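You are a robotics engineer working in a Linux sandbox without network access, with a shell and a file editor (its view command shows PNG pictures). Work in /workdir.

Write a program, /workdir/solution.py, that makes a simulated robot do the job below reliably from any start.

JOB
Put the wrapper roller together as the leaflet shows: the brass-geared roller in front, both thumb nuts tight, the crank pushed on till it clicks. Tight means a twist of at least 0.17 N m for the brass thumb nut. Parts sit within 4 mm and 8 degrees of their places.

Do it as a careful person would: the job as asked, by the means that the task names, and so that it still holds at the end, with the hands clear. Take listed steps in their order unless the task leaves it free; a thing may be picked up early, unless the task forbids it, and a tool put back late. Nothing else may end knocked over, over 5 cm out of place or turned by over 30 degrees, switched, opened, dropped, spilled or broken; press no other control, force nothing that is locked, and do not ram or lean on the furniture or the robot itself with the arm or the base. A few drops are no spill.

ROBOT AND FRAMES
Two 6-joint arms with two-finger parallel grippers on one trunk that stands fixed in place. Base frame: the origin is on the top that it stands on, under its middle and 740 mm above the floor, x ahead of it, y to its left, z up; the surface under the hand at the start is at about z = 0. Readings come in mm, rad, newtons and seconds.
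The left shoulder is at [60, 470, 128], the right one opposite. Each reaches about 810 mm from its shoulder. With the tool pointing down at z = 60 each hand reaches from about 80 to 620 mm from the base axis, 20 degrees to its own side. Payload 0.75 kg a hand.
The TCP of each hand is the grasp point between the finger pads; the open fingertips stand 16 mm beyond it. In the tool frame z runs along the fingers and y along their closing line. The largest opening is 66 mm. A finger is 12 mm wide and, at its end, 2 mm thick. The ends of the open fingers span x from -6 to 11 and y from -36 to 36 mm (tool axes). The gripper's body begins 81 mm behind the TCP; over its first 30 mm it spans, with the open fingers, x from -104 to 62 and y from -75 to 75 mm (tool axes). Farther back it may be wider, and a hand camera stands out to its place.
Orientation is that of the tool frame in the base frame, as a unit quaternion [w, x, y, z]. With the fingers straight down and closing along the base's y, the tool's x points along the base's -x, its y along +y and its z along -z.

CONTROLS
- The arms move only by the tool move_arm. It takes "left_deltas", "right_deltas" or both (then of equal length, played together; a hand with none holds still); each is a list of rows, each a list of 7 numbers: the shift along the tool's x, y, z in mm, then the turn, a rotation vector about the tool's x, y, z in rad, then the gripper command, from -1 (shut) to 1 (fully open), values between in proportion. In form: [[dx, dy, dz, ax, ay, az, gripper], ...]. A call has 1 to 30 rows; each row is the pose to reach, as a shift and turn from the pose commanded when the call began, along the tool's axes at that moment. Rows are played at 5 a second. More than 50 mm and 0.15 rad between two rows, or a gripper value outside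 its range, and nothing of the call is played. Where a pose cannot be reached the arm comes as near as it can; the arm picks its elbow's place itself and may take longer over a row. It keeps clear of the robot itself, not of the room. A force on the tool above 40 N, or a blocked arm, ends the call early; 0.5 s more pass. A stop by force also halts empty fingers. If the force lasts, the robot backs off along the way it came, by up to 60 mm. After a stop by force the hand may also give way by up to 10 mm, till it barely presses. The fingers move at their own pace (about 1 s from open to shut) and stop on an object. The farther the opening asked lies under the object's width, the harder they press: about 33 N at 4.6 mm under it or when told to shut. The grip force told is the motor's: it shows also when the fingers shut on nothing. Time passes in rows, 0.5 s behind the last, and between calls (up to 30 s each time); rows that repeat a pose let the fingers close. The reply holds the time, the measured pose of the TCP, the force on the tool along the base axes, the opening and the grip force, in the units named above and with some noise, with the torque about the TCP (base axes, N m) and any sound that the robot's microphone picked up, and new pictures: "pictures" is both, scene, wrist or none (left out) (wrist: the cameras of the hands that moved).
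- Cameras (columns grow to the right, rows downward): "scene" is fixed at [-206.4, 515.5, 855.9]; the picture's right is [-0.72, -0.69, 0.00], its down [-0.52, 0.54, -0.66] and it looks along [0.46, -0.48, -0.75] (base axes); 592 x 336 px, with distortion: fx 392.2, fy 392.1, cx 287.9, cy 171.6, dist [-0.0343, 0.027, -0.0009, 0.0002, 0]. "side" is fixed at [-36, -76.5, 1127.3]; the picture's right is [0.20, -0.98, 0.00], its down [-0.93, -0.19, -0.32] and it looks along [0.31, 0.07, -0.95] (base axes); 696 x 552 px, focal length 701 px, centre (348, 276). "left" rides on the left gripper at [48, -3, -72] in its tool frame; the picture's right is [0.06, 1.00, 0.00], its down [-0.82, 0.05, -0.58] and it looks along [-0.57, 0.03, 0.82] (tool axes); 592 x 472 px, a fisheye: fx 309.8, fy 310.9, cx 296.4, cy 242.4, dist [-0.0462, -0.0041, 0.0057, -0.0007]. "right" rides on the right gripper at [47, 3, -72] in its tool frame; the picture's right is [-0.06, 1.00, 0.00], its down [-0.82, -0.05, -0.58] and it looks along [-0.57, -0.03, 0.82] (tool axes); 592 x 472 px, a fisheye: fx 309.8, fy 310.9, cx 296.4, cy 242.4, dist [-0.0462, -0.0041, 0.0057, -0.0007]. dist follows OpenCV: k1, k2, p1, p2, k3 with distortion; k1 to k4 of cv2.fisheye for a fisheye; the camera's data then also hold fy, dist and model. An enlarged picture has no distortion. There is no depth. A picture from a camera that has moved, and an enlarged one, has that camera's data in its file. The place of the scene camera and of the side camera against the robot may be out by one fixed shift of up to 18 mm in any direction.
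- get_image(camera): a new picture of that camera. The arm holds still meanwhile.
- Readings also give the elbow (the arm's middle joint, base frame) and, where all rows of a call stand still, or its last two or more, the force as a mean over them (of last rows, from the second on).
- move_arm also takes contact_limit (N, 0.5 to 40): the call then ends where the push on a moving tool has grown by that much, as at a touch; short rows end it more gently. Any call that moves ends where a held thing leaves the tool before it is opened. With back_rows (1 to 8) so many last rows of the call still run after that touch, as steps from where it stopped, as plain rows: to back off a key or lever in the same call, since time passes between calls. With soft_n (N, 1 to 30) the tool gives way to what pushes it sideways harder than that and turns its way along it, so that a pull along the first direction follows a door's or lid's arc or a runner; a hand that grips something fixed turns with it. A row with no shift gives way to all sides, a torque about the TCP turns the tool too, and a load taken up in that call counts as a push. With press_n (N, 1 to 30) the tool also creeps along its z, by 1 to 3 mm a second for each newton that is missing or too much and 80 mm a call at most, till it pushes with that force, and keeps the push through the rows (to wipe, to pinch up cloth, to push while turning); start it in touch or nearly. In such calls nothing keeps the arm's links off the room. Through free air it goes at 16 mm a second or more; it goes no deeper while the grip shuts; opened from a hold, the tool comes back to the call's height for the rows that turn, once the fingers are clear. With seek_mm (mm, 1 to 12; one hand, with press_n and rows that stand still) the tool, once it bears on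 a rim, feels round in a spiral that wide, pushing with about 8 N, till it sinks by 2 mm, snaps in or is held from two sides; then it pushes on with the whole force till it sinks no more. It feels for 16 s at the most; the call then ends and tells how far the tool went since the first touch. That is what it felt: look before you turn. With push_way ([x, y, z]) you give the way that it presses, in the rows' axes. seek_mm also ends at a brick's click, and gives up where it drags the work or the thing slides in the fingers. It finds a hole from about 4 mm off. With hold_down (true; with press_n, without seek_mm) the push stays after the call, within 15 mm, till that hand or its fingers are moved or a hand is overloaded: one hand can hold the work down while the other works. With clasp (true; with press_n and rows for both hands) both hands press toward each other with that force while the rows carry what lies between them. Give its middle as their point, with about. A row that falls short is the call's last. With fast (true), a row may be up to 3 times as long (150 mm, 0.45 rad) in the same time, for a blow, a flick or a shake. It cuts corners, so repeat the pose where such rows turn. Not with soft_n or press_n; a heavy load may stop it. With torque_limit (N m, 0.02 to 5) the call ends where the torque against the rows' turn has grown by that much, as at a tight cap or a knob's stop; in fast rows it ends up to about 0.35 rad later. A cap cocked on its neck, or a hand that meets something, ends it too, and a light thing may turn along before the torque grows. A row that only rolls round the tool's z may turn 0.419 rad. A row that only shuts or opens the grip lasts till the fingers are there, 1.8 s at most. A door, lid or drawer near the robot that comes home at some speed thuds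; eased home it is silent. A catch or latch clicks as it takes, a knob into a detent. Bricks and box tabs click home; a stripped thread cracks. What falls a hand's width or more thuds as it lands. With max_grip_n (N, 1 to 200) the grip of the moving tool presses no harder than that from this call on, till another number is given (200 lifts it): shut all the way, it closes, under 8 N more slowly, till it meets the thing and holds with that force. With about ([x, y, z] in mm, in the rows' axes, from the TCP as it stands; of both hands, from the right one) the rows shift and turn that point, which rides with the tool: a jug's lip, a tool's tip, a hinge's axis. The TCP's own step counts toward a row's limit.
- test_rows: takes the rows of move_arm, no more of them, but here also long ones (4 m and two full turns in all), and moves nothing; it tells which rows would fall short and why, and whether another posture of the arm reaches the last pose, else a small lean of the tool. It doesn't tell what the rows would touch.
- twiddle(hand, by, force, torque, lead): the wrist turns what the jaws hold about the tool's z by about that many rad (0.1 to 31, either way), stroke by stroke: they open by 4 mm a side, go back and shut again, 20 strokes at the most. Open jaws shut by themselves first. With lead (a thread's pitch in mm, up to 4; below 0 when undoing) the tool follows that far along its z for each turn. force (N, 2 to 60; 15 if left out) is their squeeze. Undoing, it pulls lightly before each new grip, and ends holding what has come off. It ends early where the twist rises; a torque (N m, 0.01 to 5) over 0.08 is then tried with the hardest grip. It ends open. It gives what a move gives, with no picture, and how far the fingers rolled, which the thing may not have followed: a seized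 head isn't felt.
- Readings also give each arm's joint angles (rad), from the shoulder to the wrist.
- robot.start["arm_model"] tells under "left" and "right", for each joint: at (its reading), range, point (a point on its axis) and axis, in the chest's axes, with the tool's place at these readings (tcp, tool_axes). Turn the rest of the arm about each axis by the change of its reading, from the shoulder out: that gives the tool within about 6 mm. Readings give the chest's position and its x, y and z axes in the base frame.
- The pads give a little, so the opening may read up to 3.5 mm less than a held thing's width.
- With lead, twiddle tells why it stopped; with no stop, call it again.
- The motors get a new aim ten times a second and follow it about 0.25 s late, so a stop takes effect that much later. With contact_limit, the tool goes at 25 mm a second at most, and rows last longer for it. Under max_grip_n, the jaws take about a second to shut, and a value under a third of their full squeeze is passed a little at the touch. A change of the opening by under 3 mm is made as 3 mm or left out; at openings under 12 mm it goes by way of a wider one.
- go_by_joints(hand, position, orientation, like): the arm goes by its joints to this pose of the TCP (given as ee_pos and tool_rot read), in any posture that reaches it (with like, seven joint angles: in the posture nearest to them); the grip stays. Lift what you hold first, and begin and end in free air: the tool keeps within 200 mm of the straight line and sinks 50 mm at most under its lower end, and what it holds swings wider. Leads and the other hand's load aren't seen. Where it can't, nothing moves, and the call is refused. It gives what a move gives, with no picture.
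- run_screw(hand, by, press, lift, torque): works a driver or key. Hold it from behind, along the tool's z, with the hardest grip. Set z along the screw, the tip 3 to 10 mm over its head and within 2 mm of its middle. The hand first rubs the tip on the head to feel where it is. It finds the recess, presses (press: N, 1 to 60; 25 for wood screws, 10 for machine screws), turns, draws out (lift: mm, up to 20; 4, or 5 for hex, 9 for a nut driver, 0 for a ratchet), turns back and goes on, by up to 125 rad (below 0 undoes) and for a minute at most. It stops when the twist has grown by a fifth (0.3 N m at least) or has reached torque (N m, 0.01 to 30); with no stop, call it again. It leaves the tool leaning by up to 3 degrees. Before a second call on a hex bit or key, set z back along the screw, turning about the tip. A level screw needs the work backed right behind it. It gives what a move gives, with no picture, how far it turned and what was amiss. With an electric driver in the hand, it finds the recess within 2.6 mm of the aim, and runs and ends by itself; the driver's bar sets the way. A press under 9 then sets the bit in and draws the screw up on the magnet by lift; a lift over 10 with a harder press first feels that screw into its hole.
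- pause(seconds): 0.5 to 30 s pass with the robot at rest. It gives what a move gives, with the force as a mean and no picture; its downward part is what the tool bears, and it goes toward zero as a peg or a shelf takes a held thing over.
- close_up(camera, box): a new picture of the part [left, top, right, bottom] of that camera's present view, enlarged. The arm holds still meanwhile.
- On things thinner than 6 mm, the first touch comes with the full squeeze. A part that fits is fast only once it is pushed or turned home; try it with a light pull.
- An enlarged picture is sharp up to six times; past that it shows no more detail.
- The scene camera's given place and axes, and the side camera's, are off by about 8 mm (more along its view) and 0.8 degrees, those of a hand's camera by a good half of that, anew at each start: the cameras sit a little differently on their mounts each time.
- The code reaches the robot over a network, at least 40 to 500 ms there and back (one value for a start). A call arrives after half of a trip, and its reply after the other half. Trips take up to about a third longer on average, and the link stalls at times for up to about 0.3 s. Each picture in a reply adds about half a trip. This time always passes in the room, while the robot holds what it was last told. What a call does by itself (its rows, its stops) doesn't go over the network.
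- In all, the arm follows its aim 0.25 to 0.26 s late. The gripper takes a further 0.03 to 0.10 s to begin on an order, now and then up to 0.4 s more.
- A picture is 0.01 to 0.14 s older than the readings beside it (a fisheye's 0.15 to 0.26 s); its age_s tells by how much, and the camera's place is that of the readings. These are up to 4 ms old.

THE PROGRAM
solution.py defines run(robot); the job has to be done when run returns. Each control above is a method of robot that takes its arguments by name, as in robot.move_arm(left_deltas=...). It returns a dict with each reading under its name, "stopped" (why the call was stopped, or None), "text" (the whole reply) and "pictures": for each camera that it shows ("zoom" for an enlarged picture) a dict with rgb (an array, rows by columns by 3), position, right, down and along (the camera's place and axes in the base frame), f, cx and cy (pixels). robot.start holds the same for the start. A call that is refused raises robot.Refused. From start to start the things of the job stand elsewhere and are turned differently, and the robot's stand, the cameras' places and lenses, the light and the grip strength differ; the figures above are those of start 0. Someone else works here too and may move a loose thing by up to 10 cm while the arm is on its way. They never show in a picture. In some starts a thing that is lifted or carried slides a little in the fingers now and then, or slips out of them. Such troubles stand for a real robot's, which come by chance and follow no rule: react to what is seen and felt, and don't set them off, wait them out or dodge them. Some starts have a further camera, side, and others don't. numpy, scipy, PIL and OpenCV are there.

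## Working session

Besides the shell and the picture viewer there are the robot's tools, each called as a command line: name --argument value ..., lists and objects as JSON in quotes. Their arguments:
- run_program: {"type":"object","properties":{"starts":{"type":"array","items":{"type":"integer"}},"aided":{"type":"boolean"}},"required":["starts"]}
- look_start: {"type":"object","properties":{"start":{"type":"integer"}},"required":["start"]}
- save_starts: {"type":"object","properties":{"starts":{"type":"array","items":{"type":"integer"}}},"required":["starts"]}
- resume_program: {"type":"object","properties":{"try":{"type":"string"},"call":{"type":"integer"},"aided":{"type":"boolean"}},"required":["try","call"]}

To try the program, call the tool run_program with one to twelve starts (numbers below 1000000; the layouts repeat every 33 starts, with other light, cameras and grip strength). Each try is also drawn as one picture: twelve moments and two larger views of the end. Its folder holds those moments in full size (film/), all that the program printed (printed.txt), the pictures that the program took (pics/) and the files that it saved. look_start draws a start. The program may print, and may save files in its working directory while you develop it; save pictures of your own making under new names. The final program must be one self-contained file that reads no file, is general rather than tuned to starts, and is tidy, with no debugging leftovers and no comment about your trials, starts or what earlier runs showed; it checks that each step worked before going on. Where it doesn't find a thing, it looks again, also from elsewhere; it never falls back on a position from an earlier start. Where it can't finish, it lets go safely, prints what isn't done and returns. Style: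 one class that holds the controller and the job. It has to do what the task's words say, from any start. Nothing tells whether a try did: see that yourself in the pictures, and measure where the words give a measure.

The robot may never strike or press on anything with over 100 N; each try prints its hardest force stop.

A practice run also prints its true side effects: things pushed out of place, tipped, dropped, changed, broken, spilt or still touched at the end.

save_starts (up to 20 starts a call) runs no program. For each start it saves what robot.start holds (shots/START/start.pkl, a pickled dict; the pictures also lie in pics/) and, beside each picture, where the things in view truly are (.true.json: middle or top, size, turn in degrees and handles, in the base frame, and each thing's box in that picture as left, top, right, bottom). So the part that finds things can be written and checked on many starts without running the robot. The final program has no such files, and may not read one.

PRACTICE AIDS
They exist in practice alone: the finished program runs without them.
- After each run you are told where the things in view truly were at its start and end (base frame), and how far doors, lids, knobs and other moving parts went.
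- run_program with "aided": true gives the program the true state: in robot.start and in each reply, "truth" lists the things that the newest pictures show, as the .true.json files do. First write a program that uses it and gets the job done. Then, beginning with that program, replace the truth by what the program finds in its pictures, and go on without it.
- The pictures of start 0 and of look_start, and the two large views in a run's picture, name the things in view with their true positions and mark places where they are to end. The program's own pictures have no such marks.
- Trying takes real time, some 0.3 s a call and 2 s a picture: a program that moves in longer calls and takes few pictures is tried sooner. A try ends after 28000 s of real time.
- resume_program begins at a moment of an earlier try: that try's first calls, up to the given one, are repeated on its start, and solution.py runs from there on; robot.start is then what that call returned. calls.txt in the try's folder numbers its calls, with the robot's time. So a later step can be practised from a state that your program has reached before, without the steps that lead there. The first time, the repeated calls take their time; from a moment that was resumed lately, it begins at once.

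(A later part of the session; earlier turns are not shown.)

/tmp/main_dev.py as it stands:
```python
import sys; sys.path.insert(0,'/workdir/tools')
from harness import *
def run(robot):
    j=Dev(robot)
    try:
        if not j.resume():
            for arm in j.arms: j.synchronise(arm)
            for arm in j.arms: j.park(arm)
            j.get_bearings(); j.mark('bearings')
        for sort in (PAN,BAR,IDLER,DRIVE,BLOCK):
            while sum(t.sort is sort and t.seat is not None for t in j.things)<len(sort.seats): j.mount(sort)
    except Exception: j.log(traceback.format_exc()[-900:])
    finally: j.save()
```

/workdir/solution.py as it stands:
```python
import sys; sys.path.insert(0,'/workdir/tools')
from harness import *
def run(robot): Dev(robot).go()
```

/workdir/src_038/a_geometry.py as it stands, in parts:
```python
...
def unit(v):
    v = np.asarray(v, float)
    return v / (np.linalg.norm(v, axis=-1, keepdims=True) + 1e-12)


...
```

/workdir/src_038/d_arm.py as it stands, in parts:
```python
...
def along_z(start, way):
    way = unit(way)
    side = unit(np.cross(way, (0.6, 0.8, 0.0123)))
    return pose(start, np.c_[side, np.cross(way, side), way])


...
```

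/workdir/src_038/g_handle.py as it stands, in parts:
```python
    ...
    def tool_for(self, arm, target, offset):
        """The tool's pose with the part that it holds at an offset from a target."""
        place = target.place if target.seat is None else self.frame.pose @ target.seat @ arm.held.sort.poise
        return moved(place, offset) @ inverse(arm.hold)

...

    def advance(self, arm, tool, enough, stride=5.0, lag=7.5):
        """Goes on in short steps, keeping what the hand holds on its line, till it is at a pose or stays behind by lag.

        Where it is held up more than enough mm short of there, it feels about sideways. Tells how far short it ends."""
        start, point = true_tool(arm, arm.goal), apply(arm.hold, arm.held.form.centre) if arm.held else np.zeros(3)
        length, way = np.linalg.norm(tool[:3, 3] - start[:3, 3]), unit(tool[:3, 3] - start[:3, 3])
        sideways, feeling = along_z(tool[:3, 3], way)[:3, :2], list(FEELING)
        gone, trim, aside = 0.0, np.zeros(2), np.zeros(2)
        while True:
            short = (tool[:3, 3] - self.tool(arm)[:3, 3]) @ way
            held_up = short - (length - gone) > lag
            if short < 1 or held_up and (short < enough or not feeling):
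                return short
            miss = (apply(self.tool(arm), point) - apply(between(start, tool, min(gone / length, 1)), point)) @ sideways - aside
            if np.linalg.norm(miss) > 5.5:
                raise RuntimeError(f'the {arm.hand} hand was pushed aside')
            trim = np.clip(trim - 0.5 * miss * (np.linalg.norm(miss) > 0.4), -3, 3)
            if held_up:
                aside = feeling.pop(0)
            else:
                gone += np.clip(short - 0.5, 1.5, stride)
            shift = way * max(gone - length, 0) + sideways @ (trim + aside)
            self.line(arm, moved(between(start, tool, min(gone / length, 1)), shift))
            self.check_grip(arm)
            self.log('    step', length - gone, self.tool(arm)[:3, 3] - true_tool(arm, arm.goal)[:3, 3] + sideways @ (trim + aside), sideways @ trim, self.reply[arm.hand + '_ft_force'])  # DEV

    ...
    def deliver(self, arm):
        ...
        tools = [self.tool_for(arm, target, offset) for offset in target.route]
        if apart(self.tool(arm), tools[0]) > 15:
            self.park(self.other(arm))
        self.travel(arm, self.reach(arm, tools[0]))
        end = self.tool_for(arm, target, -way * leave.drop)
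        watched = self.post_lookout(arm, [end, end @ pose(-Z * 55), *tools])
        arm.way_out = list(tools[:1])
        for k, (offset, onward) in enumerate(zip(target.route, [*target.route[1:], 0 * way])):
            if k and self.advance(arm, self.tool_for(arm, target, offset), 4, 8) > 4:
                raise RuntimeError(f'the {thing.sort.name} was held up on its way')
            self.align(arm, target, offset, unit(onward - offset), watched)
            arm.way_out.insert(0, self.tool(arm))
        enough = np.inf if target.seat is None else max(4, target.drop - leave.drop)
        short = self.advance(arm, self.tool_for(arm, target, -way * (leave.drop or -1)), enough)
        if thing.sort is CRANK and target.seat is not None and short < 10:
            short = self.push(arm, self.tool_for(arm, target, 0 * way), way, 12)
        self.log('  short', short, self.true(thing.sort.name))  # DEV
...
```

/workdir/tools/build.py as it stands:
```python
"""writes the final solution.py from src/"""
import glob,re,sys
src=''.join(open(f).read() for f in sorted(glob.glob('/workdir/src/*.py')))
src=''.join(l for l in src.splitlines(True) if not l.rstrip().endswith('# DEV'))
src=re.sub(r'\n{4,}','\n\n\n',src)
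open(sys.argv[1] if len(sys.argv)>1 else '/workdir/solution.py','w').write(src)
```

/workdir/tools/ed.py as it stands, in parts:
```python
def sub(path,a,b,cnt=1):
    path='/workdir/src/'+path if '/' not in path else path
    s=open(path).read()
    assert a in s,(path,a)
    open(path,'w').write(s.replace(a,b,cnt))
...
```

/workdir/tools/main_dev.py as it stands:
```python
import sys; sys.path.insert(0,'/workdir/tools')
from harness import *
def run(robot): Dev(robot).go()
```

```bash
cd /workdir && cat src/e_control.py
```

```text
# ---------------------------------------------------------------- the controller and the job

FRAME_DOUBT, FRAME_CREEP = spread((1.5, 1.5, 0.1), (0.04, 0.04, 0.6)), spread((0.15, 0.15, 0.01), (0.01, 0.01, 0.05))
SURVEY = [((370, 120), -55), ((210, 110), -80), ((470, 330), -20), ((240, 330), -45)]
TABLE, MIDDLE = ((20, -600), (680, 600)), ((200, -250), (600, 250))
SPOTS = [(x, y) for x in (-135, -165, -105, -240) for y in (0, 50, -50, 100, -100)]
BACK, LIFT, PATIENCE = 30.0, 30.0, 8
SEAT_DOUBT = spread((1.5, 1.5, 0.5), (0.4, 0.4, 1))
FEELING = np.array([(0, 0), (1.3, 0), (0, 1.3), (-1.3, 0), (0, -1.3)])
WOUND_BACK, STROKE, SNUG, PROOFS = 2.75, 5.2, 0.13, (0.26, 0.24, 0.22, 0.2)
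HANGING = [pose((0, -out, 1), turn(X * droop * DEG)) for out, droop in ((8, 8), (13, 16), (0, 0))]
HOLD_DOUBT = spread((3, 1, 3), (1.2, 6, 1.5))
SLIDES = [np.zeros(6)] + [s * np.array(slide) for slide in ((0, 0, 0, 0, 0.2, 0), (0, 0, 7, 0, 0, 0), (7, 0, 0, 0, 0, 0),
                                                            (0, 0, 0, 0.2, 0, 0), (0, 0, 0, 0, 0.45, 0)) for s in BOTH]


def strain(q):
    """A cost for postures that are stretched out or near a joint's limit."""
    return 12 * max(0, 0.9 - q[2]) ** 2 + 10 * np.maximum(0, 0.15 - np.minimum(q - JOINT_LOW, JOINT_HIGH - q)).sum()


def flat(place):
    """The nearest pose that is level on the table."""
    return pose(place[:3, 3] * (1, 1, 0), turn(Z * np.arctan2(place[1, 0], place[0, 0])))


def apart(one, other, lever=40.0):
    """How far two poses differ, in mm; a turn counts by what it moves at the end of lever."""
    twist = twist_of(inverse(one) @ other)
    return np.hypot(np.linalg.norm(twist[:3]), lever * np.linalg.norm(twist[3:]))


def aimed(axes, target, distance):
    """The tool pose with these axes at which the camera has a point well in view, so far away."""
    return pose(target - axes @ (distance * unit((-0.36, 0, 0.93)) + (48, 0, -72)), axes)


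def seated(sort, seat, place):
    """Whether a part at this place is well within what counts as that seat."""
    miss = inverse(seat) @ place
    angle = np.linalg.norm(turn_of(miss[:3, :3])) if sort.spin is None else np.arccos(min(1, sort.spin @ miss[:3, :3] @ sort.spin))
    return np.linalg.norm(apply(miss, sort.form.centre) - sort.form.centre) < 3.4 and angle < 6 * DEG


def between(one, other, share):
    return one @ step(twist_of(inverse(one) @ other) * share)


class WrapperRollerJob:
    """Puts the wrapper roller together. A step that goes wrong raises RuntimeError and is tried anew."""

    def __init__(self, robot):
        self.robot, self.things, self.clicked = robot, [], False
        self.board = self.frame = self.last_place = None
        self.arms = [SimpleNamespace(hand=hand, error=np.zeros(24), doubt=FIRST_DOUBT.copy(), sag=FIRST_SAG,
                                     q=None, opening=WIDEST, held=None, hold=None, mount=None, way_out=[], misses=[])
                     for hand in HANDS]
        self.note(robot.start)

    # ------------------------------------------------------------ readings

    def note(self, reply):
        """Takes over the readings of a reply; what is known of an arm's local error fades as it moves."""
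        self.reply = reply
        self.clicked |= any(sound in str(reply.get('heard')) for sound in ('snap', 'click'))
        for arm in self.arms:
            w, x, y, z = reply[arm.hand + '_tool_rot']
            arm.read = pose(reply[arm.hand + '_ee_pos'], Rotation.from_quat([x, y, z, w]).as_matrix())
            arm.joints, arm.gap = list(reply[arm.hand + '_joint angles']), reply[arm.hand + '_finger_gap']
            q = np.delete(arm.joints, 2)
            slope, miss = jacobian(arm.hand, q)[:3], twist_of(inverse(forward(arm.hand, q)[0]) @ arm.read)[:3]
            q = q + np.linalg.solve(slope.T @ slope + 3e4 * np.eye(6), slope.T @ miss)
            if arm.q is not None:
                self.fade(arm, np.linalg.norm(q - arm.q))
            arm.q = q
        return reply

    @staticmethod
    def fade(arm, amount):
        keep = np.ones(24)
        keep[LOCAL] = np.exp(-amount)
        arm.error, arm.doubt = arm.error * keep, arm.doubt * np.outer(keep, keep)
        arm.doubt[LOCAL, LOCAL] += (1 - np.exp(-2 * amount)) * LOCAL_DOUBT

    @staticmethod
    def tool(arm):
        return true_tool(arm, arm.q)

    def other(self, arm):
        return self.arms[arm is self.arms[0]]

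    # ------------------------------------------------------------ moving

    def synchronise(self, arm):
        """Makes the arm's command known by sending it to where it is; only in free air."""
        x, y, z, w = Rotation.from_matrix(arm.read[:3, :3]).as_quat()
        self.halted(arm)
        try:
            self.note(self.robot.go_by_joints(hand=arm.hand, position=arm.aim[:3, 3].tolist(),
                                              orientation=[float(v) for v in (w, x, y, z)], like=arm.joints))
        except self.robot.Refused:
            pass

    @staticmethod
    def halted(arm):
        """After a stop the command is where the arm stands."""
        arm.aim, arm.command, arm.goal, arm.ways = arm.read, arm.q, arm.q, np.zeros(6)

    def play(self, arm, commands, pace=1.0, **options):
        """Sends the arm's command through these joint angles; False if the move was stopped."""
        poses, last = [], arm.command
        for q in commands:
            count = int(np.abs(q - last).max() / (0.12 * pace)) + 1
            while True:
                rows = [forward(arm.hand, last + (q - last) * k / count)[0] for k in range(count + 1)]
                steps = np.array([twist_of(inverse(a) @ b) for a, b in zip(rows, rows[1:])]).reshape(-1, 2, 3)
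                if np.all(np.linalg.norm(steps, axis=2) < np.array([40, 0.125]) * pace):
                    break
                count += 1
            poses += rows[1:]
            last = q
        while poses:
            rows, poses = poses[:22], poses[22:]
            deltas = [[*twist_of(inverse(arm.aim) @ row).tolist(), float(2 * arm.opening / WIDEST - 1)] for row in rows]
            reply = self.note(self.robot.move_arm(**{arm.hand + '_deltas': deltas}, pictures='none', **options))
            if reply['stopped']:
                self.log('stopped', arm.hand, reply['stopped'])  # DEV
                self.halted(arm)
                return False
            arm.aim = rows[-1]
        arm.command = last
        return True

    def follow(self, arm, path, pace=1.0, learn=0.0):
        """Takes the joint readings through path; each command leads its joint by its sag and its slack in friction."""
        commands = []
        for goal in path:
            before, arm.ways = arm.ways, np.sign(goal - arm.goal) * (np.abs(goal - arm.goal) > 0.001)
            if np.any(arm.ways * before < np.abs(arm.ways)):
                commands.append(arm.goal + arm.sag + (0.2 * before + 0.8 * arm.ways) * SLACK)
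            commands.append(goal + arm.sag + arm.ways * SLACK)
            arm.goal = goal
        if not self.play(arm, commands, pace):
            raise RuntimeError(f'the {arm.hand} arm was stopped: {self.reply["stopped"]}')
        self.trace(arm, learn)  # DEV
        arm.sag = np.clip(arm.sag + learn * (arm.goal - arm.q), *SAG_LIMITS)

    def reach(self, arm, tool):
        q = nearest_readings(arm, tool)
        if apart(true_tool(arm, q), tool) > 10:
            raise RuntimeError(f'a pose is out of reach of the {arm.hand} arm')
        return q

    def line(self, arm, tool, pace=0.6, learn=0.0):
        """A straight move of the true tool."""
        start = true_tool(arm, arm.goal)
        count = int(apart(start, tool, 100) / 20) + 1
        self.follow(arm, [self.reach(arm, between(start, tool, (k + 1) / count)) for k in range(count)], pace, learn)

    def settle(self, arm, tool, way, within=0.8, points=((0, 0, 0),), tries=7):
        """Comes to a pose with every joint turning as it will on the way on, till points of the tool are so near
        their lines along that way. Tells how far off they stay."""
        q = self.reach(arm, tool)
        onward = np.linalg.solve(jacobian(arm.hand, q + arm.error[JOINTS]), np.r_[way @ tool[:3, :3], 0, 0, 0])
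        ways = np.where(onward > -0.0001, 1, -1)
        for attempt in range(tries):
            self.follow(arm, [q - ways * RUN_UP, q], learn=0.8 if attempt == 0 else 0.5)
            miss = apply(self.tool(arm), points) - apply(tool, points)
            off = np.linalg.norm(miss - 0.65 * np.outer(miss @ way, way), axis=1).max()
            if off <= within:
                break
        return off

    def relax(self, arm):
        """Takes the strain off an arm: its command goes to the middle of the band in which friction holds it."""
        arm.goal, arm.ways = arm.q, np.zeros(6)
        self.play(arm, [arm.q + arm.sag])

    def push(self, arm, tool, way, most):
        """Pushes along a line through a pose, harder and harder up to most newtons, till there is a click or the hand
        strays. Tells how far short of the pose it ends."""
        for force in range(6, most + 1, 3):
            miss = self.tool(arm)[:3, 3] - tool[:3, 3]
            if self.clicked or miss @ way > 7 or np.linalg.norm(np.cross(miss, way)) > 4.5:
                break
            q = self.reach(arm, moved(tool, way * (miss @ way)))
            torques = jacobian(arm.hand, q)[:3].T @ (force * way @ tool[:3, :3])
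            if not self.play(arm, [q + arm.sag + arm.ways * SLACK + torques / STIFFNESS], 0.3):
                break
            self.log('    push', force, self.tool(arm)[:3, 3] - tool[:3, 3], self.reply[arm.hand + '_ft_force'], self.clicked)  # DEV
        short = (tool[:3, 3] - self.tool(arm)[:3, 3]) @ way
        self.relax(arm)
        return short

    def roll(self, arm, angle, stride=0.4, **options):
        """Turns the hand about its own axis; True if the torque against it stopped the turn."""
        count = int(abs(angle) / stride) + 1
        rows = [[0, 0, 0, 0, 0, angle * (k + 1) / count, float(2 * arm.opening / WIDEST - 1)] for k in range(count)]
        stopped = self.note(self.robot.move_arm(**{arm.hand + '_deltas': rows}, pictures='none', **options))['stopped']
        self.log('    roll', angle, apply(inverse(self.frame.pose), self.tool(arm)[:3, 3]), arm.q[5], arm.gap, -np.dot(self.reply[arm.hand + '_ft_torque'], arm.read[:3, 2]), (stopped or '')[:60])  # DEV
        if stopped:
            self.halted(arm)
            self.relax(arm)
        else:
            change = np.eye(6)[5] * SIGN[arm.hand] * angle
            arm.aim, arm.command, arm.goal = arm.aim @ pose(axes=turn(Z * angle)), arm.command + change, arm.goal + change
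        return 'torque' in (stopped or '')

    def set_fingers(self, arm, opening):
        arm.opening = float(np.clip(opening, 0, WIDEST))
        self.play(arm, [arm.command])

    # ------------------------------------------------------------ keeping clear

    def bodies(self, arm, tool, gap=None, held=True):
        """The hand at a pose, with what it holds."""
        carried = [(arm.held.form, tool @ arm.hold)] if held and arm.held else []
        return hand_bodies(tool, max(arm.gap, arm.opening) if gap is None else gap) + carried

    def obstacles(self, without=()):
        known = list(FIXTURES)
        if self.frame:
            known += [(FRAME, self.frame.pose), (STUDS, self.frame.pose)]
            known += [(form, self.board.pose) for form in (BOARD, HOLDERS, LEAFLET)]
        skip = [id(thing) for thing in (*without, *(arm.held for arm in self.arms))]
        return known + [(thing.form, thing.pose) for thing in self.things if id(thing) not in skip]

    def room_for(self, arm, q, obstacles):
        """The least gap between an arm at these readings and its surroundings."""
        bodies = self.bodies(arm, true_tool(arm, q))
        links = link_bodies(arm.hand, q + arm.error[JOINTS])
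        return min(clearance(bodies, obstacles), min(lowest(*body) for body in bodies),
                   clearance(links, [body for body in obstacles if body is not own_foot(arm.hand)]))

    def raised(self, arm, q, height):
        """Readings with the tool so much higher, and nearer to the shoulder where the reach asks for it."""
        tool = true_tool(arm, q)
        inward = unit((SHOULDER[arm.hand] - tool[:3, 3]) * (1, 1, 0))
        options = (readings_for(arm, moved(tool, Z * height + inward * shift)) for shift in (0, 25, 50, 90, 140))
        return next((option for option in options if option is not None), q)

    def travel(self, arm, goal, margin=12.0):
        """Goes to these readings by the joints, over whatever is in the way."""
        partner = self.other(arm)
        obstacles = self.obstacles() + self.bodies(partner, self.tool(partner)) + link_bodies(partner.hand, partner.q)
        ends = self.room_for(arm, arm.q, obstacles), self.room_for(arm, goal, obstacles)
        best, best_path = -np.inf, None
        heights = sorted(itertools.product((0, 40, 90, 160, 240), repeat=2), key=lambda pair: (max(pair), sum(pair)))
        for first, second, by_home in [(*pair, home) for home in (False, True) for pair in heights]:
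            path = [self.raised(arm, arm.q, first)] * bool(first) + [self.home(arm)] * by_home
            path += [self.raised(arm, goal, second)] * bool(second) + [goal]
            samples = np.vstack([np.linspace(a, b, int(np.abs(b - a).max() / 0.035) + 2)[1:]
                                 for a, b in zip([arm.q] + path, path)])
            worst = np.inf
            for k in np.argsort(np.arange(len(samples)) * 0.618034 % 1):
                needed = min(margin, ends[0] - 1 + 1.5 * k, ends[1] - 1 + 1.5 * (len(samples) - 1 - k))
                worst = min(worst, self.room_for(arm, samples[k], obstacles) - needed)
                if worst < min(best, 0):
                    break
            if worst > best:
                best, best_path = worst, path
            if best >= 0:
                break
        if best < 4 - margin:
            raise RuntimeError(f'no free way for the {arm.hand} arm')
        self.follow(arm, best_path, 0.7 if arm.held else 1.0, learn=0.5)

    @staticmethod
    def home(arm):
        return joints_for(arm.hand, pose((290, -SIGN[arm.hand] * 450, 270), pointing(0)))

    def park(self, arm):
        if np.abs(arm.q - self.home(arm)).max() > 0.1:
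            self.travel(arm, self.home(arm))

    # ------------------------------------------------------------ looking

    def look(self, *arms):
        """Pictures from these hands, taken once the arms have come to rest."""
        self.note(self.robot.pause(seconds=0.5))
        for arm in arms:
            picture, partner = self.robot.get_image(camera=arm.hand)['pictures'][arm.hand], self.other(arm)
            if arm.mount is None:
                arm.mount = inverse(arm.read) @ camera_in(picture)
            carrier = SimpleNamespace(pose=self.tool(arm), arm=arm, q=arm.q, gap=arm.gap)
            blinds = hand_bodies(self.tool(partner), partner.gap) + link_bodies(partner.hand, partner.q)
            blinds = [(form, inverse(carrier.pose) @ place) for form, place in blinds]
            arm.view = make_view(picture, carrier, arm.mount, hand_bodies(pose(), arm.gap)[:4] + [(RAIL, pose())] + blinds)
            self.keep(arm.view)  # DEV
        return [arm.view for arm in arms]

    def calibrate_camera(self, arm, views):
        """Finds where the camera truly sits on the hand, from the fingers in its pictures."""
        camera, fingers, copies = SimpleNamespace(pose=arm.mount), [], []
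        for view in views:
            places = {side: finger_place(side, view.carrier.gap) for side in BOTH}
            shows = [SimpleNamespace(form=FINGER_ENDS[side], pose=places[side]) for side in BOTH]
            roots = [(FINGER_ROOTS[side], inverse(arm.mount) @ places[side]) for side in BOTH]
            copies.append(SimpleNamespace(**{**vars(view), 'carrier': camera, 'mount': pose(), 'blinds': roots, 'shows': shows}))
            fingers += shows
        fit(copies, fingers, [belief(camera, arm.mount, spread((2.3, 2.3, 5), 0.4))], reaches=(40, 25, 12, 6, 3), spacing=4)
        self.log('mount', arm.hand, twist_of(inverse(arm.mount) @ camera.pose), [f.support for f in fingers])  # DEV
        if np.mean([finger.support for finger in fingers]) < 0.5:
            return False
        arm.mount = camera.pose
        for view in views:
            view.mount = arm.mount
        return True

    @staticmethod
    def carrier_belief(view):
        arm, q = view.carrier.arm, view.carrier.q
        slopes = error_slopes(arm, q)
        return belief(view.carrier, true_tool(arm, q), slopes @ arm.doubt @ slopes.T)

    def study(self, views, things=(), beliefs=(), reaches=(12, 5, 3), learn=True):
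        """Fits pictures to the frame, the board and these things, and corrects the arms' errors by them."""
        before, known = self.frame.pose, [self.carrier_belief(view) for view in views]
        screens = [thing for thing in self.things if not any(thing is one for one in things)]
        screens.append(SimpleNamespace(form=STUDS, pose=self.frame.pose))
        standing = belief(self.frame, before, self.frame.covariance + FRAME_CREEP)
        fit(views, [self.frame, self.board, *things], [*known, standing, *beliefs], reaches, screens)
        self.snap(views, things, [prior.mean for prior in known])  # DEV
        self.frame.pose = flat(self.frame.pose) if self.frame.support > 0.5 else before
        if learn and (self.frame.support > 0.5 or self.frame.count < 40):
            for prior in known:
                carrier, arm = prior.holder, prior.holder.arm
                gain = arm.doubt @ error_slopes(arm, carrier.q).T @ prior.weight
                arm.error = arm.error + gain @ twist_of(inverse(prior.mean) @ carrier.pose)
                arm.doubt = arm.doubt + gain @ (carrier.covariance - np.linalg.inv(prior.weight)) @ gain.T
        for thing in self.things:
            if thing.seat is not None:
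                thing.pose = self.frame.pose @ thing.seat

    def find_frame(self, view):
        """Where a picture shows the frame, and where the hand then is as seen from the frame; None if it doesn't show."""
        known, found = self.carrier_belief(view), []
        for _, place in matches(search_area([view], None, *MIDDLE), STAND, STAND.rests)[:4]:
            frame, view.carrier.pose = SimpleNamespace(form=FRAME, pose=place), known.mean
            fit([view], [frame], [known, belief(frame, place, spread((15, 15, 0.1), (0.04, 0.04, 6)))], (20, 10, 5, 3))
            found.append((frame.support, flat(frame.pose), inverse(frame.pose) @ view.carrier.pose))
            self.log('  frame', frame.support, frame.count, frame.pose)  # DEV
        best = max(found, key=lambda one: one[0], default=(0,))
        return best[1:] if best[0] > 0.7 else None

    def set_gauge(self, views, sightings):
        """Fixes the frame and the board in the robot's axes, from one picture of each hand."""
        place = flat(between(sightings[0][0], sightings[1][0], 0.5))
        self.frame = SimpleNamespace(form=FRAME, pose=place)
        self.board = SimpleNamespace(form=BOARD, pose=place)
        for view, (_, hand) in zip(views, sightings):
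            view.carrier.pose = place @ hand
        beliefs = [belief(self.frame, place, FRAME_DOUBT), belief(self.board, place, spread((5, 5, 0.1), (0.04, 0.04, 1)))]
        fit(views, [self.frame, self.board], beliefs + [self.carrier_belief(view) for view in views])
        self.frame.pose, self.board.pose = flat(self.frame.pose), flat(self.board.pose)
        self.study(views, reaches=(3,))

    def centre_gauge(self):
        """Shifts all that is known so that the shoulders, as the pictures have placed them, are where they belong."""
        left, right = (apply(foot_shift(arm), SHOULDER[arm.hand]) for arm in self.arms)
        middle = flat(pose((left + right) / 2, np.c_[np.cross(unit(left - right), Z), unit(left - right), Z]))
        shift = pose(SHOULDER['left'] * X) @ inverse(middle)
        self.frame.pose, self.board.pose = shift @ self.frame.pose, shift @ self.board.pose
        for arm in self.arms:
            arm.error[FOOT] = twist_of(pose(-SHOULDER[arm.hand]) @ shift @ foot_shift(arm) @ pose(SHOULDER[arm.hand]))

    def fixed_screens(self):
        return [self.frame, SimpleNamespace(form=LEAFLET, pose=self.board.pose)]

    def lying_guesses(self, area, sort):
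        """Likely poses of a part on the bare table or board."""
        occupied = [(thing.sort.bulk, thing.pose) for thing in self.things] + [(STAND.bulk, self.frame.pose), *FIXTURES]
        return (match for match in matches(area, sort, sort.rests) if not overlaps(sort.bulk, match[1], occupied))

    def propped_guesses(self, area, sort):
        """Likely poses of a part on top of other things or against them."""
        props, known = [body for body in self.obstacles() if body[0] is not BOARD], []
        for score, place in matches(area, sort, propped(sort)):
            if all(apart(place, other) > 12 for other in known) and -7 < clearance([(sort.form, place)], props) < 7:
                known.append(place)
                yield score, place

    def candidate(self, views, sort, place, is_propped=False, instead_of=None):
        """A part fitted from a guess to the best of these pictures, with its merit."""
        thing = SimpleNamespace(sort=sort, form=sort.form, pose=place, seat=None, tight=False, propped=is_propped)
        screens = [self.frame] + [other for other in self.things if other is not instead_of]
        views = sorted(views, key=lambda view: -len(visible_edges(view, thing, screens, 4).index))[:4]
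        for reaches in ((8, 5), (5, 3)):
            means, doubt = self.expected(thing)
            refit(views, thing, screens, means, doubt, reaches=reaches, spacing=3)
        edges = (0.7 * thing.support + 0.3 * thing.detail) * thing.count / (thing.count + 8)
        thing.merit = edges ** 1.5 * tint_share(views, thing, screens) ** 0.3 * (0.9 if is_propped else 1)
        self.log('  candidate', sort.name, is_propped, thing.support, thing.detail, thing.count, thing.merit, thing.pose)  # DEV
        return thing

    def sort_out_nut(self, views, nut):
        """A nut looks much the same however it lies, so every way is tried."""
        if not nut.propped:
            options = [self.candidate(views, NUT, place, instead_of=nut) for place in [nut.pose, *tumbled(NUT, nut.pose)]]
            nut.pose = max(options, key=lambda option: option.merit * (1.1 if option is options[0] else 1)).pose

    def expected(self, thing):
        """The poses that a part that isn't held may have near the one it is thought to have, and their covariance."""
        if thing.propped or lowest(thing.form, thing.pose) > BOARD_TOP + 4:
            return [thing.pose], spread(3, 5)
        return resting(thing.sort, thing.pose, self.board)

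    def search(self, area, sort, count, anyhow):
        """Up to count parts of a sort that the area's pictures show; with anyhow, also those that don't lie flat."""
        guesses = [(*guess, False) for guess in itertools.islice(self.lying_guesses(area, sort), 3 + 2 * count)]
        guesses += [(*guess, True) for guess in itertools.islice(self.propped_guesses(area, sort), 10 * anyhow)]
        found, taken = [], []
        for (score, place, is_propped), twin in itertools.product(guesses, sort.twins):
            found.append(self.candidate(area.views, sort, place @ twin, is_propped))
            found[-1].merit *= score ** 0.3
        for thing in sorted(found, key=lambda one: -one.merit):
            if (thing.merit > 0.3 and clearance([(sort.form, thing.pose)], self.obstacles()) > -6
                    and not overlaps(sort.bulk, thing.pose, [(sort.bulk, other.pose) for other in taken])):
                taken.append(thing)
        return taken[:count]

    def viewpoint(self, arm, target, heading, distance=340.0):
        """Readings at which the camera looks steeply down at a point on the table; None out of reach."""
        for lean, turned in itertools.product((-15, 0, 12), (0, 40, -40)):
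            q = readings_for(arm, aimed(pointing(heading + turned, lean), (*target[:2], 0), distance))
            if q is not None:
                return q
        return None

    def overlook(self, arm, target, heading):
        """A picture of the table round a point; None if that is out of reach."""
        q = self.viewpoint(arm, target, heading)
        if q is None:
            return None
        self.park(self.other(arm))
        arm.opening = WIDEST
        self.travel(arm, q)
        return self.look(arm)[0]

    def survey(self, turned=0):
        """Pictures of the whole table from both hands, those of the middle first."""
        views = {arm.hand: [self.overlook(arm, (x, -SIGN[arm.hand] * y), -SIGN[arm.hand] * (heading + turned))
                            for (x, y), heading in SURVEY] for arm in self.arms}
        return [view for pair in zip(*views.values()) for view in pair if view]

    def get_bearings(self):
        """Places the cameras on the hands, and the frame and the board among the arms."""
        views = self.survey()
        for arm in self.arms:
            if not self.calibrate_camera(arm, [view for view in views if view.carrier.arm is arm]):
                raise RuntimeError(f'the {arm.hand} camera does not show its fingers')
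        sightings = [self.find_frame(view) for view in views[:2]]
        if None in sightings:
            raise RuntimeError('the frame was not found')
        self.set_gauge(views[:2], sightings)
        for view in views[2:]:
            view.carrier.pose = self.carrier_belief(view).mean
            self.study([view], reaches=(25, 12, 5, 3))
        self.centre_gauge()
        for view in views:
            view.carrier.pose = self.carrier_belief(view).mean
            self.study([view], reaches=(5, 3), learn=False)
        self.take_stock(views, TABLE)

    def take_stock(self, views, bounds, lost=None):
        """Searches the pictures for all parts that aren't known; a lost sort may have fallen anyhow, even into a seat."""
        area = search_area(views, self.board, *bounds, self.fixed_screens() + self.things)
        for sort in SEARCH_ORDER:
            missing = len(sort.seats) - sum(thing.sort is sort for thing in self.things)
            for thing in self.search(area, sort, missing, sort is lost) if missing else ():
                if sort is NUT and lost is NUT:
                    self.sort_out_nut(views, thing)
                if any(seated(sort, self.frame.pose @ target.seat, thing.pose) for target in self.seat_targets(sort)):
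                    thing.seat = inverse(self.frame.pose) @ thing.pose
                self.things.append(thing)
```

```bash
cd /workdir && cat > /tmp/e.py <<'E'
import sys; sys.path.insert(0,'tools')
from ed import *
g='src/g_handle.py'
sub(g,'''    def advance(self, arm, tool, enough, stride=5.0, lag=7.5):
''','''    def advance(self, arm, tool, enough, stride=5.0, lag=7.5, ease=False):
''')
sub(g,'''        Where it is held up more than enough mm short of there, it feels about sideways. Tells how far short it ends."""''',
'''        Where it is held up more than enough mm short of there, it feels about sideways; with ease, it backs off for
        that and tries farther out. Tells how far short it ends."""''')
sub(g,'''            if held_up:
                aside = feeling.pop(0)
''','''            if held_up and ease:
                gone, trim, aside = max(length - short - 4, 0), 0 * trim, 1.7 * feeling.pop()
            elif held_up:
                aside = feeling.pop(0)
''')
sub(g,"self.tool_for(arm, target, offset), 4, 8) > 4:","self.tool_for(arm, target, offset), 4, 8, ease=thing.sort is PAN) > 4:")
E
python3 /tmp/e.py && grep -n "def along_z" -A8 src/a_geometry.py && python3 tools/build.py && python3 -c "
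import ast,sys
s=open('solution.py').read(); ast.parse(s); print(len(s.splitlines()),'lines', max(map(len,s.splitlines())))
import time; t=time.time(); import solution; print('import',time.time()-t)
" && grep -n "self.log\|self.mark\|self.true\|self.keep\|self.snap\|self.trace" solution.py | head
```

```text
(no output)
```

```bash
cd /workdir && diff src/g_handle.py src_038/g_handle.py; grep -n "along_z" src/*.py | head -4
```

```text
165c165
<     def advance(self, arm, tool, enough, stride=5.0, lag=7.5, ease=False):
---
>     def advance(self, arm, tool, enough, stride=5.0, lag=7.5):
168,169c168
<         Where it is held up more than enough mm short of there, it feels about sideways; with ease, it backs off for
<         that and tries farther out. Tells how far short it ends."""
---
>         Where it is held up more than enough mm short of there, it feels about sideways. Tells how far short it ends."""
183,185c182
<             if held_up and ease:
<                 gone, trim, aside = max(length - short - 4, 0), 0 * trim, 1.7 * feeling.pop()
<             elif held_up:
---
>             if held_up:
225c222
<             if k and self.advance(arm, self.tool_for(arm, target, offset), 4, 8, ease=thing.sort is PAN) > 4:
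---
>             if k and self.advance(arm, self.tool_for(arm, target, offset), 4, 8) > 4:
src/d_arm.py:52:def along_z(start, way):
src/d_arm.py:71:    return [(UPPER_LINK, along_z(shoulder, elbow - shoulder)), (FORE_LINK, along_z(elbow, wrist - elbow))]
src/g_handle.py:172:        sideways, feeling = along_z(tool[:3, 3], way)[:3, :2], list(FEELING)
```

```bash
cd /workdir && cat src/d_arm.py | sed -n 1,113p; python3 tools/build.py && python3 -c "
import ast,sys
s=open('solution.py').read(); ast.parse(s); print(len(s.splitlines()),'lines', max(map(len,s.splitlines())))
import time; t=time.time(); import solution; print('import',time.time()-t)
print(solution.along_z(solution.X*0,solution.unit((112,0,-25))))
" ; grep -n "self.log\|self.mark\|self.true\|self.keep\|self.snap\|self.trace" solution.py | head
```

```text
# ---------------------------------------------------------------- the arms

HANDS = ('left', 'right')
SIGN = {'left': -1, 'right': 1}
SHOULDER = {'left': np.array([60, 470, 128.0]), 'right': np.array([60, -470, 128.0])}
UPPER_ARM, CRANK_ANGLE, FOREARM, WRIST = 305.9, 0.196, 300.0, 199.7
# Plans keep the joints between JOINT_LOW and JOINT_HIGH; corrections on the way may use up to JOINT_STOPS.
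JOINT_LOW = np.array([-2.8, -1.7, 0.47, -2.5, 0.3, -2.9])
JOINT_HIGH = np.array([2.8, 1.12, 2.95, 2.5, 2.08, 2.9])
JOINT_STOPS = np.array([[-3, -1.75, 0.3, -3, 0.15, -3], [3, 1.18, 3.05, 3, 2.16, 3]])


def forward(hand, q):
    """The tool's pose at these joint angles, and a point on each joint's axis and its direction."""
    s = SIGN[hand]
    swing = turn(Z * s * q[0])
    fore = swing @ turn(Y * (q[1] + q[2]))
    rolled = fore @ turn(Z * s * q[3])
    axes = rolled @ turn(Y * q[4]) @ turn(Z * s * q[5])
    elbow = SHOULDER[hand] + swing @ turn(Y * (q[1] + CRANK_ANGLE)) @ Z * UPPER_ARM
    wrist = elbow + fore[:, 2] * FOREARM
    points = np.array([SHOULDER[hand], SHOULDER[hand], elbow, wrist, wrist, wrist])
    lines = np.array([s * Z, swing[:, 1], swing[:, 1], s * fore[:, 2], rolled[:, 1], s * axes[:, 2]])
    return pose(wrist + axes[:, 2] * WRIST, axes), points, lines


def joints_for(hand, tool):
    """Joint angles for a tool pose, elbow up and wrist unflipped; for one too far away, those of the stretched arm."""
    s = SIGN[hand]
    x, y, z = tool[:3, 3] - tool[:3, 2] * WRIST - SHOULDER[hand]
    cosine = np.clip((x * x + y * y + z * z - UPPER_ARM ** 2 - FOREARM ** 2) / (2 * UPPER_ARM * FOREARM), -1, 0.985)
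    heading, bend = np.arctan2(y, x), np.arccos(cosine)
    lean = np.arctan2(np.hypot(x, y), z) - np.arctan2(FOREARM * np.sin(bend), UPPER_ARM + FOREARM * cosine)
    rest = (turn(Z * heading) @ turn(Y * (lean + bend))).T @ tool[:3, :3]
    return np.array([s * heading, lean - CRANK_ANGLE, bend + CRANK_ANGLE, s * np.arctan2(rest[1, 2], rest[0, 2]),
                     np.arccos(np.clip(rest[2, 2], -1, 1)), s * np.arctan2(rest[2, 1], -rest[2, 0])])


def jacobian(hand, q):
    """Twist of the tool, in its own axes, for a turn of each joint."""
    tool, points, lines = forward(hand, q)
    return np.c_[np.cross(lines, tool[:3, 3] - points) @ tool[:3, :3], lines @ tool[:3, :3]].T


def pointing(heading, lean=0.0, roll=0.0):
    """Tool axes: fingers down, leaning by lean towards heading, the camera behind them unless rolled (degrees)."""
    return turn(Z * heading * DEG) @ turn(Y * (180 - lean) * DEG) @ turn(Z * roll * DEG)




def along_z(start, way):
    way = unit(way)
    side = unit(np.cross(way, (0.6, 0.8, 0.0123)))
    return pose(start, np.c_[side, np.cross(way, side), way])


UPPER_LINK = shape([barrel(2, [(40, 50), (UPPER_ARM + 35, 50)], sides=8)], pitch=12)
FORE_LINK = shape([barrel(2, [(-30, 36), (FOREARM, 36)], sides=8)], pitch=12)
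ARM_FOOT = shape([barrel(2, [(0, 112), (22, 112)], sides=8), barrel(2, [(22, 80), (175, 80)], sides=8)], pitch=12)
POLE = shape([barrel(2, [(0, 62), (25, 62)], sides=8), box((-30, 30), (-30, 30), (25, 900))], pitch=12)
FIXTURES = [(POLE, pose())] + [(ARM_FOOT, pose(SHOULDER[hand] * (1, 1, 0))) for hand in HANDS]


def own_foot(hand):
    return FIXTURES[1 + HANDS.index(hand)]


def link_bodies(hand, q):
    shoulder, _, elbow, wrist = forward(hand, q)[1][:4]
    return [(UPPER_LINK, along_z(shoulder, elbow - shoulder)), (FORE_LINK, along_z(elbow, wrist - elbow))]


# How the true tool pose differs from the readings: offsets of the six joints, of the tool, of the arm's foot,
# and a rest that holds only near the present posture.
JOINTS, TOOL, FOOT, LOCAL = (slice(k, k + 6) for k in range(0, 24, 6))
LOCAL_DOUBT = spread(0.6, 0.18)
FIRST_DOUBT = block_diag(np.diag((np.array([1.2, 1, 1.2, 3.5, 1.8, 3]) * DEG) ** 2), spread(0.6, 0.25),
                         spread((12, 12, 3), (0.5, 0.5, 2)), LOCAL_DOUBT)

# Per joint, in rad: half the band in which friction holds it, how far it sags, and the run-up that takes up the band.
SLACK = np.array([4.5, 14, 6, 5, 5, 5]) / 1000
FIRST_SAG = np.array([0, -18, -8, 0, 0, 0]) / 1000
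SAG_LIMITS = np.array([[-16, -55, -50, -26, -48, -26], [18, 30, 42, 26, 22, 30]]) / 1000
RUN_UP = np.array([5, 8, 10, 8, 10, 8]) / 1000
STIFFNESS = np.array([92, 260, 215, 73, 128, 9]) * 1000  # N mm for a radian


def foot_shift(arm):
    return pose(SHOULDER[arm.hand]) @ step(arm.error[FOOT]) @ pose(-SHOULDER[arm.hand])


def true_tool(arm, q):
    """Where the tool is thought to be when the joints read q."""
    return foot_shift(arm) @ forward(arm.hand, q + arm.error[JOINTS])[0] @ step(arm.error[TOOL] + arm.error[LOCAL])


def nearest_readings(arm, tool):
    """What the joints read when the tool truly is as near to this pose as it can get."""
    ideal = inverse(foot_shift(arm)) @ tool @ inverse(step(arm.error[TOOL] + arm.error[LOCAL]))
    return np.clip(joints_for(arm.hand, ideal) - arm.error[JOINTS], *JOINT_STOPS)


def readings_for(arm, tool):
    """What the joints read when the tool truly is at this pose; None unless that is well within reach."""
    q = nearest_readings(arm, tool)
    return q if np.all((q > JOINT_LOW) & (q < JOINT_HIGH)) else None


def error_slopes(arm, q):
    """Twist of the true tool, in its own axes, for each of the arm's errors."""
    foot = adjoint(inverse(true_tool(arm, q)) @ pose(SHOULDER[arm.hand]))
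    return np.hstack([jacobian(arm.hand, q + arm.error[JOINTS]), np.eye(6), foot, np.eye(6)])
1912 lines 144
import 0.9992132186889648
[[ 0.21446706 -0.03825996  0.97598159  0.        ]
 [-0.17562279 -0.98445753  0.          0.        ]
 [ 0.96081243 -0.1714046  -0.21785303  0.        ]
 [ 0.          0.          0.          1.        ]]
```

run_program --starts '[99,118]'

```text
start 99: the program ran to its end; ended at 1579 s after 804 calls; force stops 0; side effects: none; picture: runs/039_start99/film.png
truly, at the start (base frame, mm): steel flour pan middle [225.0, 285.0, 18.0], turned -153.0 degrees; white wiper bar middle [515.0, -290.0, 23.0], turned -90.0 degrees; drive roller middle [490.0, 281.0, 25.0], turned 0.0 degrees; blue bearing block middle [294.0, 120.0, 23.0], turned -177.0 degrees; white wiper bar middle [558.0, -355.0, 4.0], turned 87.0 degrees; idler roller middle [420.0, 292.0, 25.0], turned 0.0 degrees; blue bearing block middle [225.0, 32.0, 19.0], turned 83.0 degrees; yellow hopper middle [179.0, -300.0, 26.0], turned -51.0 degrees; grey gear guard middle [375.0, -195.0, 58.0], turned -90.0 degrees; brass thumb nut middle [275.0, -85.0, 17.0], turned -90.0 degrees; brass thumb nut middle [269.0, -139.0, 17.0], turned -77.0 degrees; crank middle [400.0, -317.0, 19.0], turned 0.0 degrees; red roller frame middle [415.0, 14.0, 77.0], turned -90.0 degrees; green drying board middle [385.0, 0.0, 11.0], turned -90.0 degrees; wrapper roller leaflet middle [640.0, 68.0, 133.0], turned -90.0 degrees
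truly, at the end (base frame, mm): steel flour pan middle [414.0, 1.0, 31.0], turned 90.0 degrees; white wiper bar middle [453.0, 0.0, 105.0], turned -90.0 degrees; drive roller middle [400.0, -2.0, 98.0], turned 0.0 degrees; blue bearing block middle [415.0, 90.0, 118.0], turned -90.0 degrees; white wiper bar middle [378.0, 0.0, 105.0], turned 90.0 degrees; idler roller middle [431.0, 6.0, 98.0], turned 180.0 degrees; blue bearing block middle [415.0, -90.0, 118.0], turned 90.0 degrees; yellow hopper middle [416.0, -1.0, 134.0], turned 90.0 degrees; grey gear guard middle [415.0, 115.0, 71.0], turned -90.0 degrees; brass thumb nut middle [415.0, 90.0, 142.0], turned -98.0 degrees; brass thumb nut middle [415.0, -90.0, 142.0], turned 22.0 degrees; crank middle [399.0, -144.0, 70.0], turned 179.0 degrees; delivery label middle [295.0, -650.0, 75.0], turned -90.0 degrees; label feeder middle [321.0, -650.0, 38.0], turned -90.0 degrees; prawn dumpling pack middle [125.0, -665.0, 20.0], turned -87.0 degrees; chicken dumpling pack middle [25.0, -665.0, 20.0], turned -87.0 degrees
The wrapper roller is put together.

start 118: the program ran to its end; ended at 1217 s after 663 calls; force stops 3, the hardest at 50 N; side effects: none; picture: runs/039_start118/film.png
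truly, at the start (base frame, mm): steel flour pan middle [209.0, 342.0, 16.0], turned 89.0 degrees; white wiper bar middle [515.0, -290.0, 23.0], turned -90.0 degrees; drive roller middle [490.0, 281.0, 25.0], turned 0.0 degrees; blue bearing block middle [209.0, 162.0, 10.0], turned -21.0 degrees; white wiper bar middle [470.0, -290.0, 23.0], turned -90.0 degrees; idler roller middle [420.0, 292.0, 25.0], turned 0.0 degrees; blue bearing block middle [201.0, 37.0, 15.0], turned -45.0 degrees; yellow hopper middle [242.0, -385.0, 26.0], turned 157.0 degrees; grey gear guard middle [375.0, -195.0, 58.0], turned -90.0 degrees; brass thumb nut middle [258.0, -54.0, 17.0], turned -1.0 degrees; brass thumb nut middle [275.0, -155.0, 17.0], turned -90.0 degrees; crank middle [400.0, -317.0, 19.0], turned 0.0 degrees; delivery label middle [295.0, -650.0, 75.0], turned -90.0 degrees; label feeder middle [321.0, -650.0, 38.0], turned -90.0 degrees; prawn dumpling pack middle [125.0, -665.0, 20.0], turned -87.0 degrees; red roller frame middle [415.0, 14.0, 77.0], turned -90.0 degrees
truly, at the end (base frame, mm): steel flour pan middle [414.0, 0.0, 31.0], turned -89.0 degrees; white wiper bar middle [378.0, 0.0, 105.0], turned -90.0 degrees; drive roller middle [400.0, -4.0, 98.0], turned 0.0 degrees; blue bearing block middle [267.0, 52.0, 18.0], turned 178.0 degrees; white wiper bar middle [453.0, -21.0, 81.0], turned -89.0 degrees; idler roller middle [431.0, 5.0, 98.0], turned -180.0 degrees; blue bearing block middle [416.0, 90.0, 119.0], turned -90.0 degrees; yellow hopper middle [242.0, -385.0, 26.0], turned 157.0 degrees; grey gear guard middle [376.0, -195.0, 58.0], turned -90.0 degrees; brass thumb nut middle [259.0, -54.0, 17.0], turned -1.0 degrees; brass thumb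 nut middle [276.0, -155.0, 17.0], turned -90.0 degrees; crank middle [401.0, -318.0, 19.0], turned 0.0 degrees; delivery label middle [295.0, -650.0, 75.0], turned -90.0 degrees; label feeder middle [321.0, -650.0, 38.0], turned -90.0 degrees; prawn dumpling pack middle [125.0, -665.0, 20.0], turned -87.0 degrees; chicken dumpling pack middle [25.0, -665.0, 20.0], turned -87.0 degrees
Stopped: the block did not go in
Not done: block, nut, guard, hopper, crank
```

View /workdir/runs/039_start118/film.png

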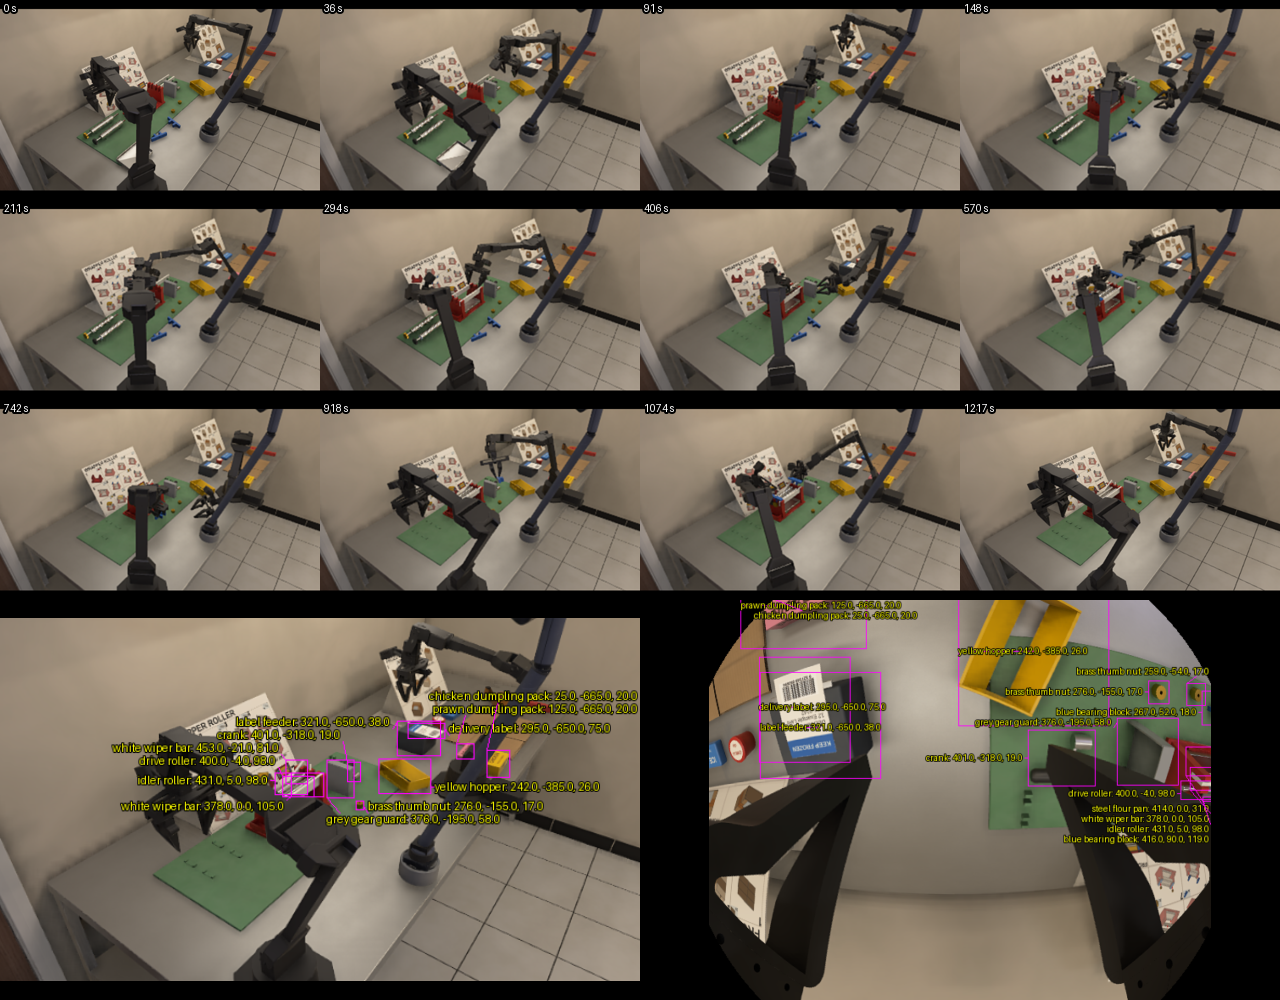

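```bash
cd /workdir && ls runs/039_start118 runs/039_start118/pics | head -30; wc -l runs/039_start118/calls.txt; sed -n 1,5p runs/039_start118/calls.txt | cut -c1-200; grep -n -i "stop\|force" runs/039_start118/calls.txt | cut -c1-200 | head
```

```text
runs/039_start118:
calls.txt
film
film.png
pics
printed.txt
solution.py

runs/039_start118/pics:
000_left.json
000_left.png
000_right.json
000_right.png
000_scene.json
000_scene.png
000_side.json
000_side.png
008_left.json
008_left.png
012_left.json
012_left.png
016_left.json
016_left.png
020_left.json
020_left.png
025_right.json
025_right.png
029_right.json
029_right.png
032_right.json
663 runs/039_start118/calls.txt
1 0.9 s go_by_joints
2 2.0 s go_by_joints
3 3.7 s move_arm
4 5.4 s move_arm
5 8.5 s move_arm
```

```bash
cd /workdir && cp solution.py final_039.py && cp tools/main_dev.py solution.py && ls runs/039_start118/film
```

```text
00_0s.png
01_36s.png
02_91s.png
03_148s.png
04_211s.png
05_294s.png
06_406s.png
07_570s.png
08_742s.png
09_918s.png
10_1074s.png
11_1217s.png
```

run_program --starts '[118]' --aided true

```text
start 118: the program ran to its end; ended at 1907 s after 1045 calls; force stops 0; side effects: none; picture: runs/040_start118/film.png
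truly, at the start (base frame, mm): steel flour pan middle [209.0, 342.0, 16.0], turned 89.0 degrees; white wiper bar middle [515.0, -290.0, 23.0], turned -90.0 degrees; drive roller middle [490.0, 281.0, 25.0], turned 0.0 degrees; blue bearing block middle [209.0, 162.0, 10.0], turned -21.0 degrees; white wiper bar middle [470.0, -290.0, 23.0], turned -90.0 degrees; idler roller middle [420.0, 292.0, 25.0], turned 0.0 degrees; blue bearing block middle [201.0, 37.0, 15.0], turned -45.0 degrees; yellow hopper middle [242.0, -385.0, 26.0], turned 157.0 degrees; grey gear guard middle [375.0, -195.0, 58.0], turned -90.0 degrees; brass thumb nut middle [258.0, -54.0, 17.0], turned -1.0 degrees; brass thumb nut middle [275.0, -155.0, 17.0], turned -90.0 degrees; crank middle [400.0, -317.0, 19.0], turned 0.0 degrees; delivery label middle [295.0, -650.0, 75.0], turned -90.0 degrees; label feeder middle [321.0, -650.0, 38.0], turned -90.0 degrees; prawn dumpling pack middle [125.0, -665.0, 20.0], turned -87.0 degrees; red roller frame middle [415.0, 14.0, 77.0], turned -90.0 degrees
truly, at the end (base frame, mm): steel flour pan middle [408.0, 0.0, 31.0], turned -89.0 degrees; white wiper bar middle [372.0, -1.0, 105.0], turned 91.0 degrees; drive roller middle [394.0, -5.0, 98.0], turned 1.0 degrees; blue bearing block middle [411.0, -91.0, 118.0], turned 92.0 degrees; white wiper bar middle [449.0, 27.0, 98.0], turned -87.0 degrees; idler roller middle [425.0, 6.0, 98.0], turned -179.0 degrees; blue bearing block middle [407.0, 89.0, 118.0], turned -91.0 degrees; yellow hopper middle [241.0, -386.0, 26.0], turned 157.0 degrees; grey gear guard middle [278.0, 2.0, 58.0], turned -180.0 degrees; brass thumb nut middle [407.0, 90.0, 142.0], turned 58.0 degrees; brass thumb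 nut middle [411.0, -90.0, 142.0], turned -19.0 degrees; crank middle [397.0, -318.0, 19.0], turned 0.0 degrees; delivery label middle [295.0, -650.0, 75.0], turned -90.0 degrees; label feeder middle [321.0, -650.0, 38.0], turned -90.0 degrees; prawn dumpling pack middle [125.0, -665.0, 20.0], turned -87.0 degrees; chicken dumpling pack middle [25.0, -665.0, 20.0], turned -87.0 degrees
Stopped: the guard did not go in
Not done: guard, hopper, crank
calls 1045 pics 147 real 2824 cpu 89
```

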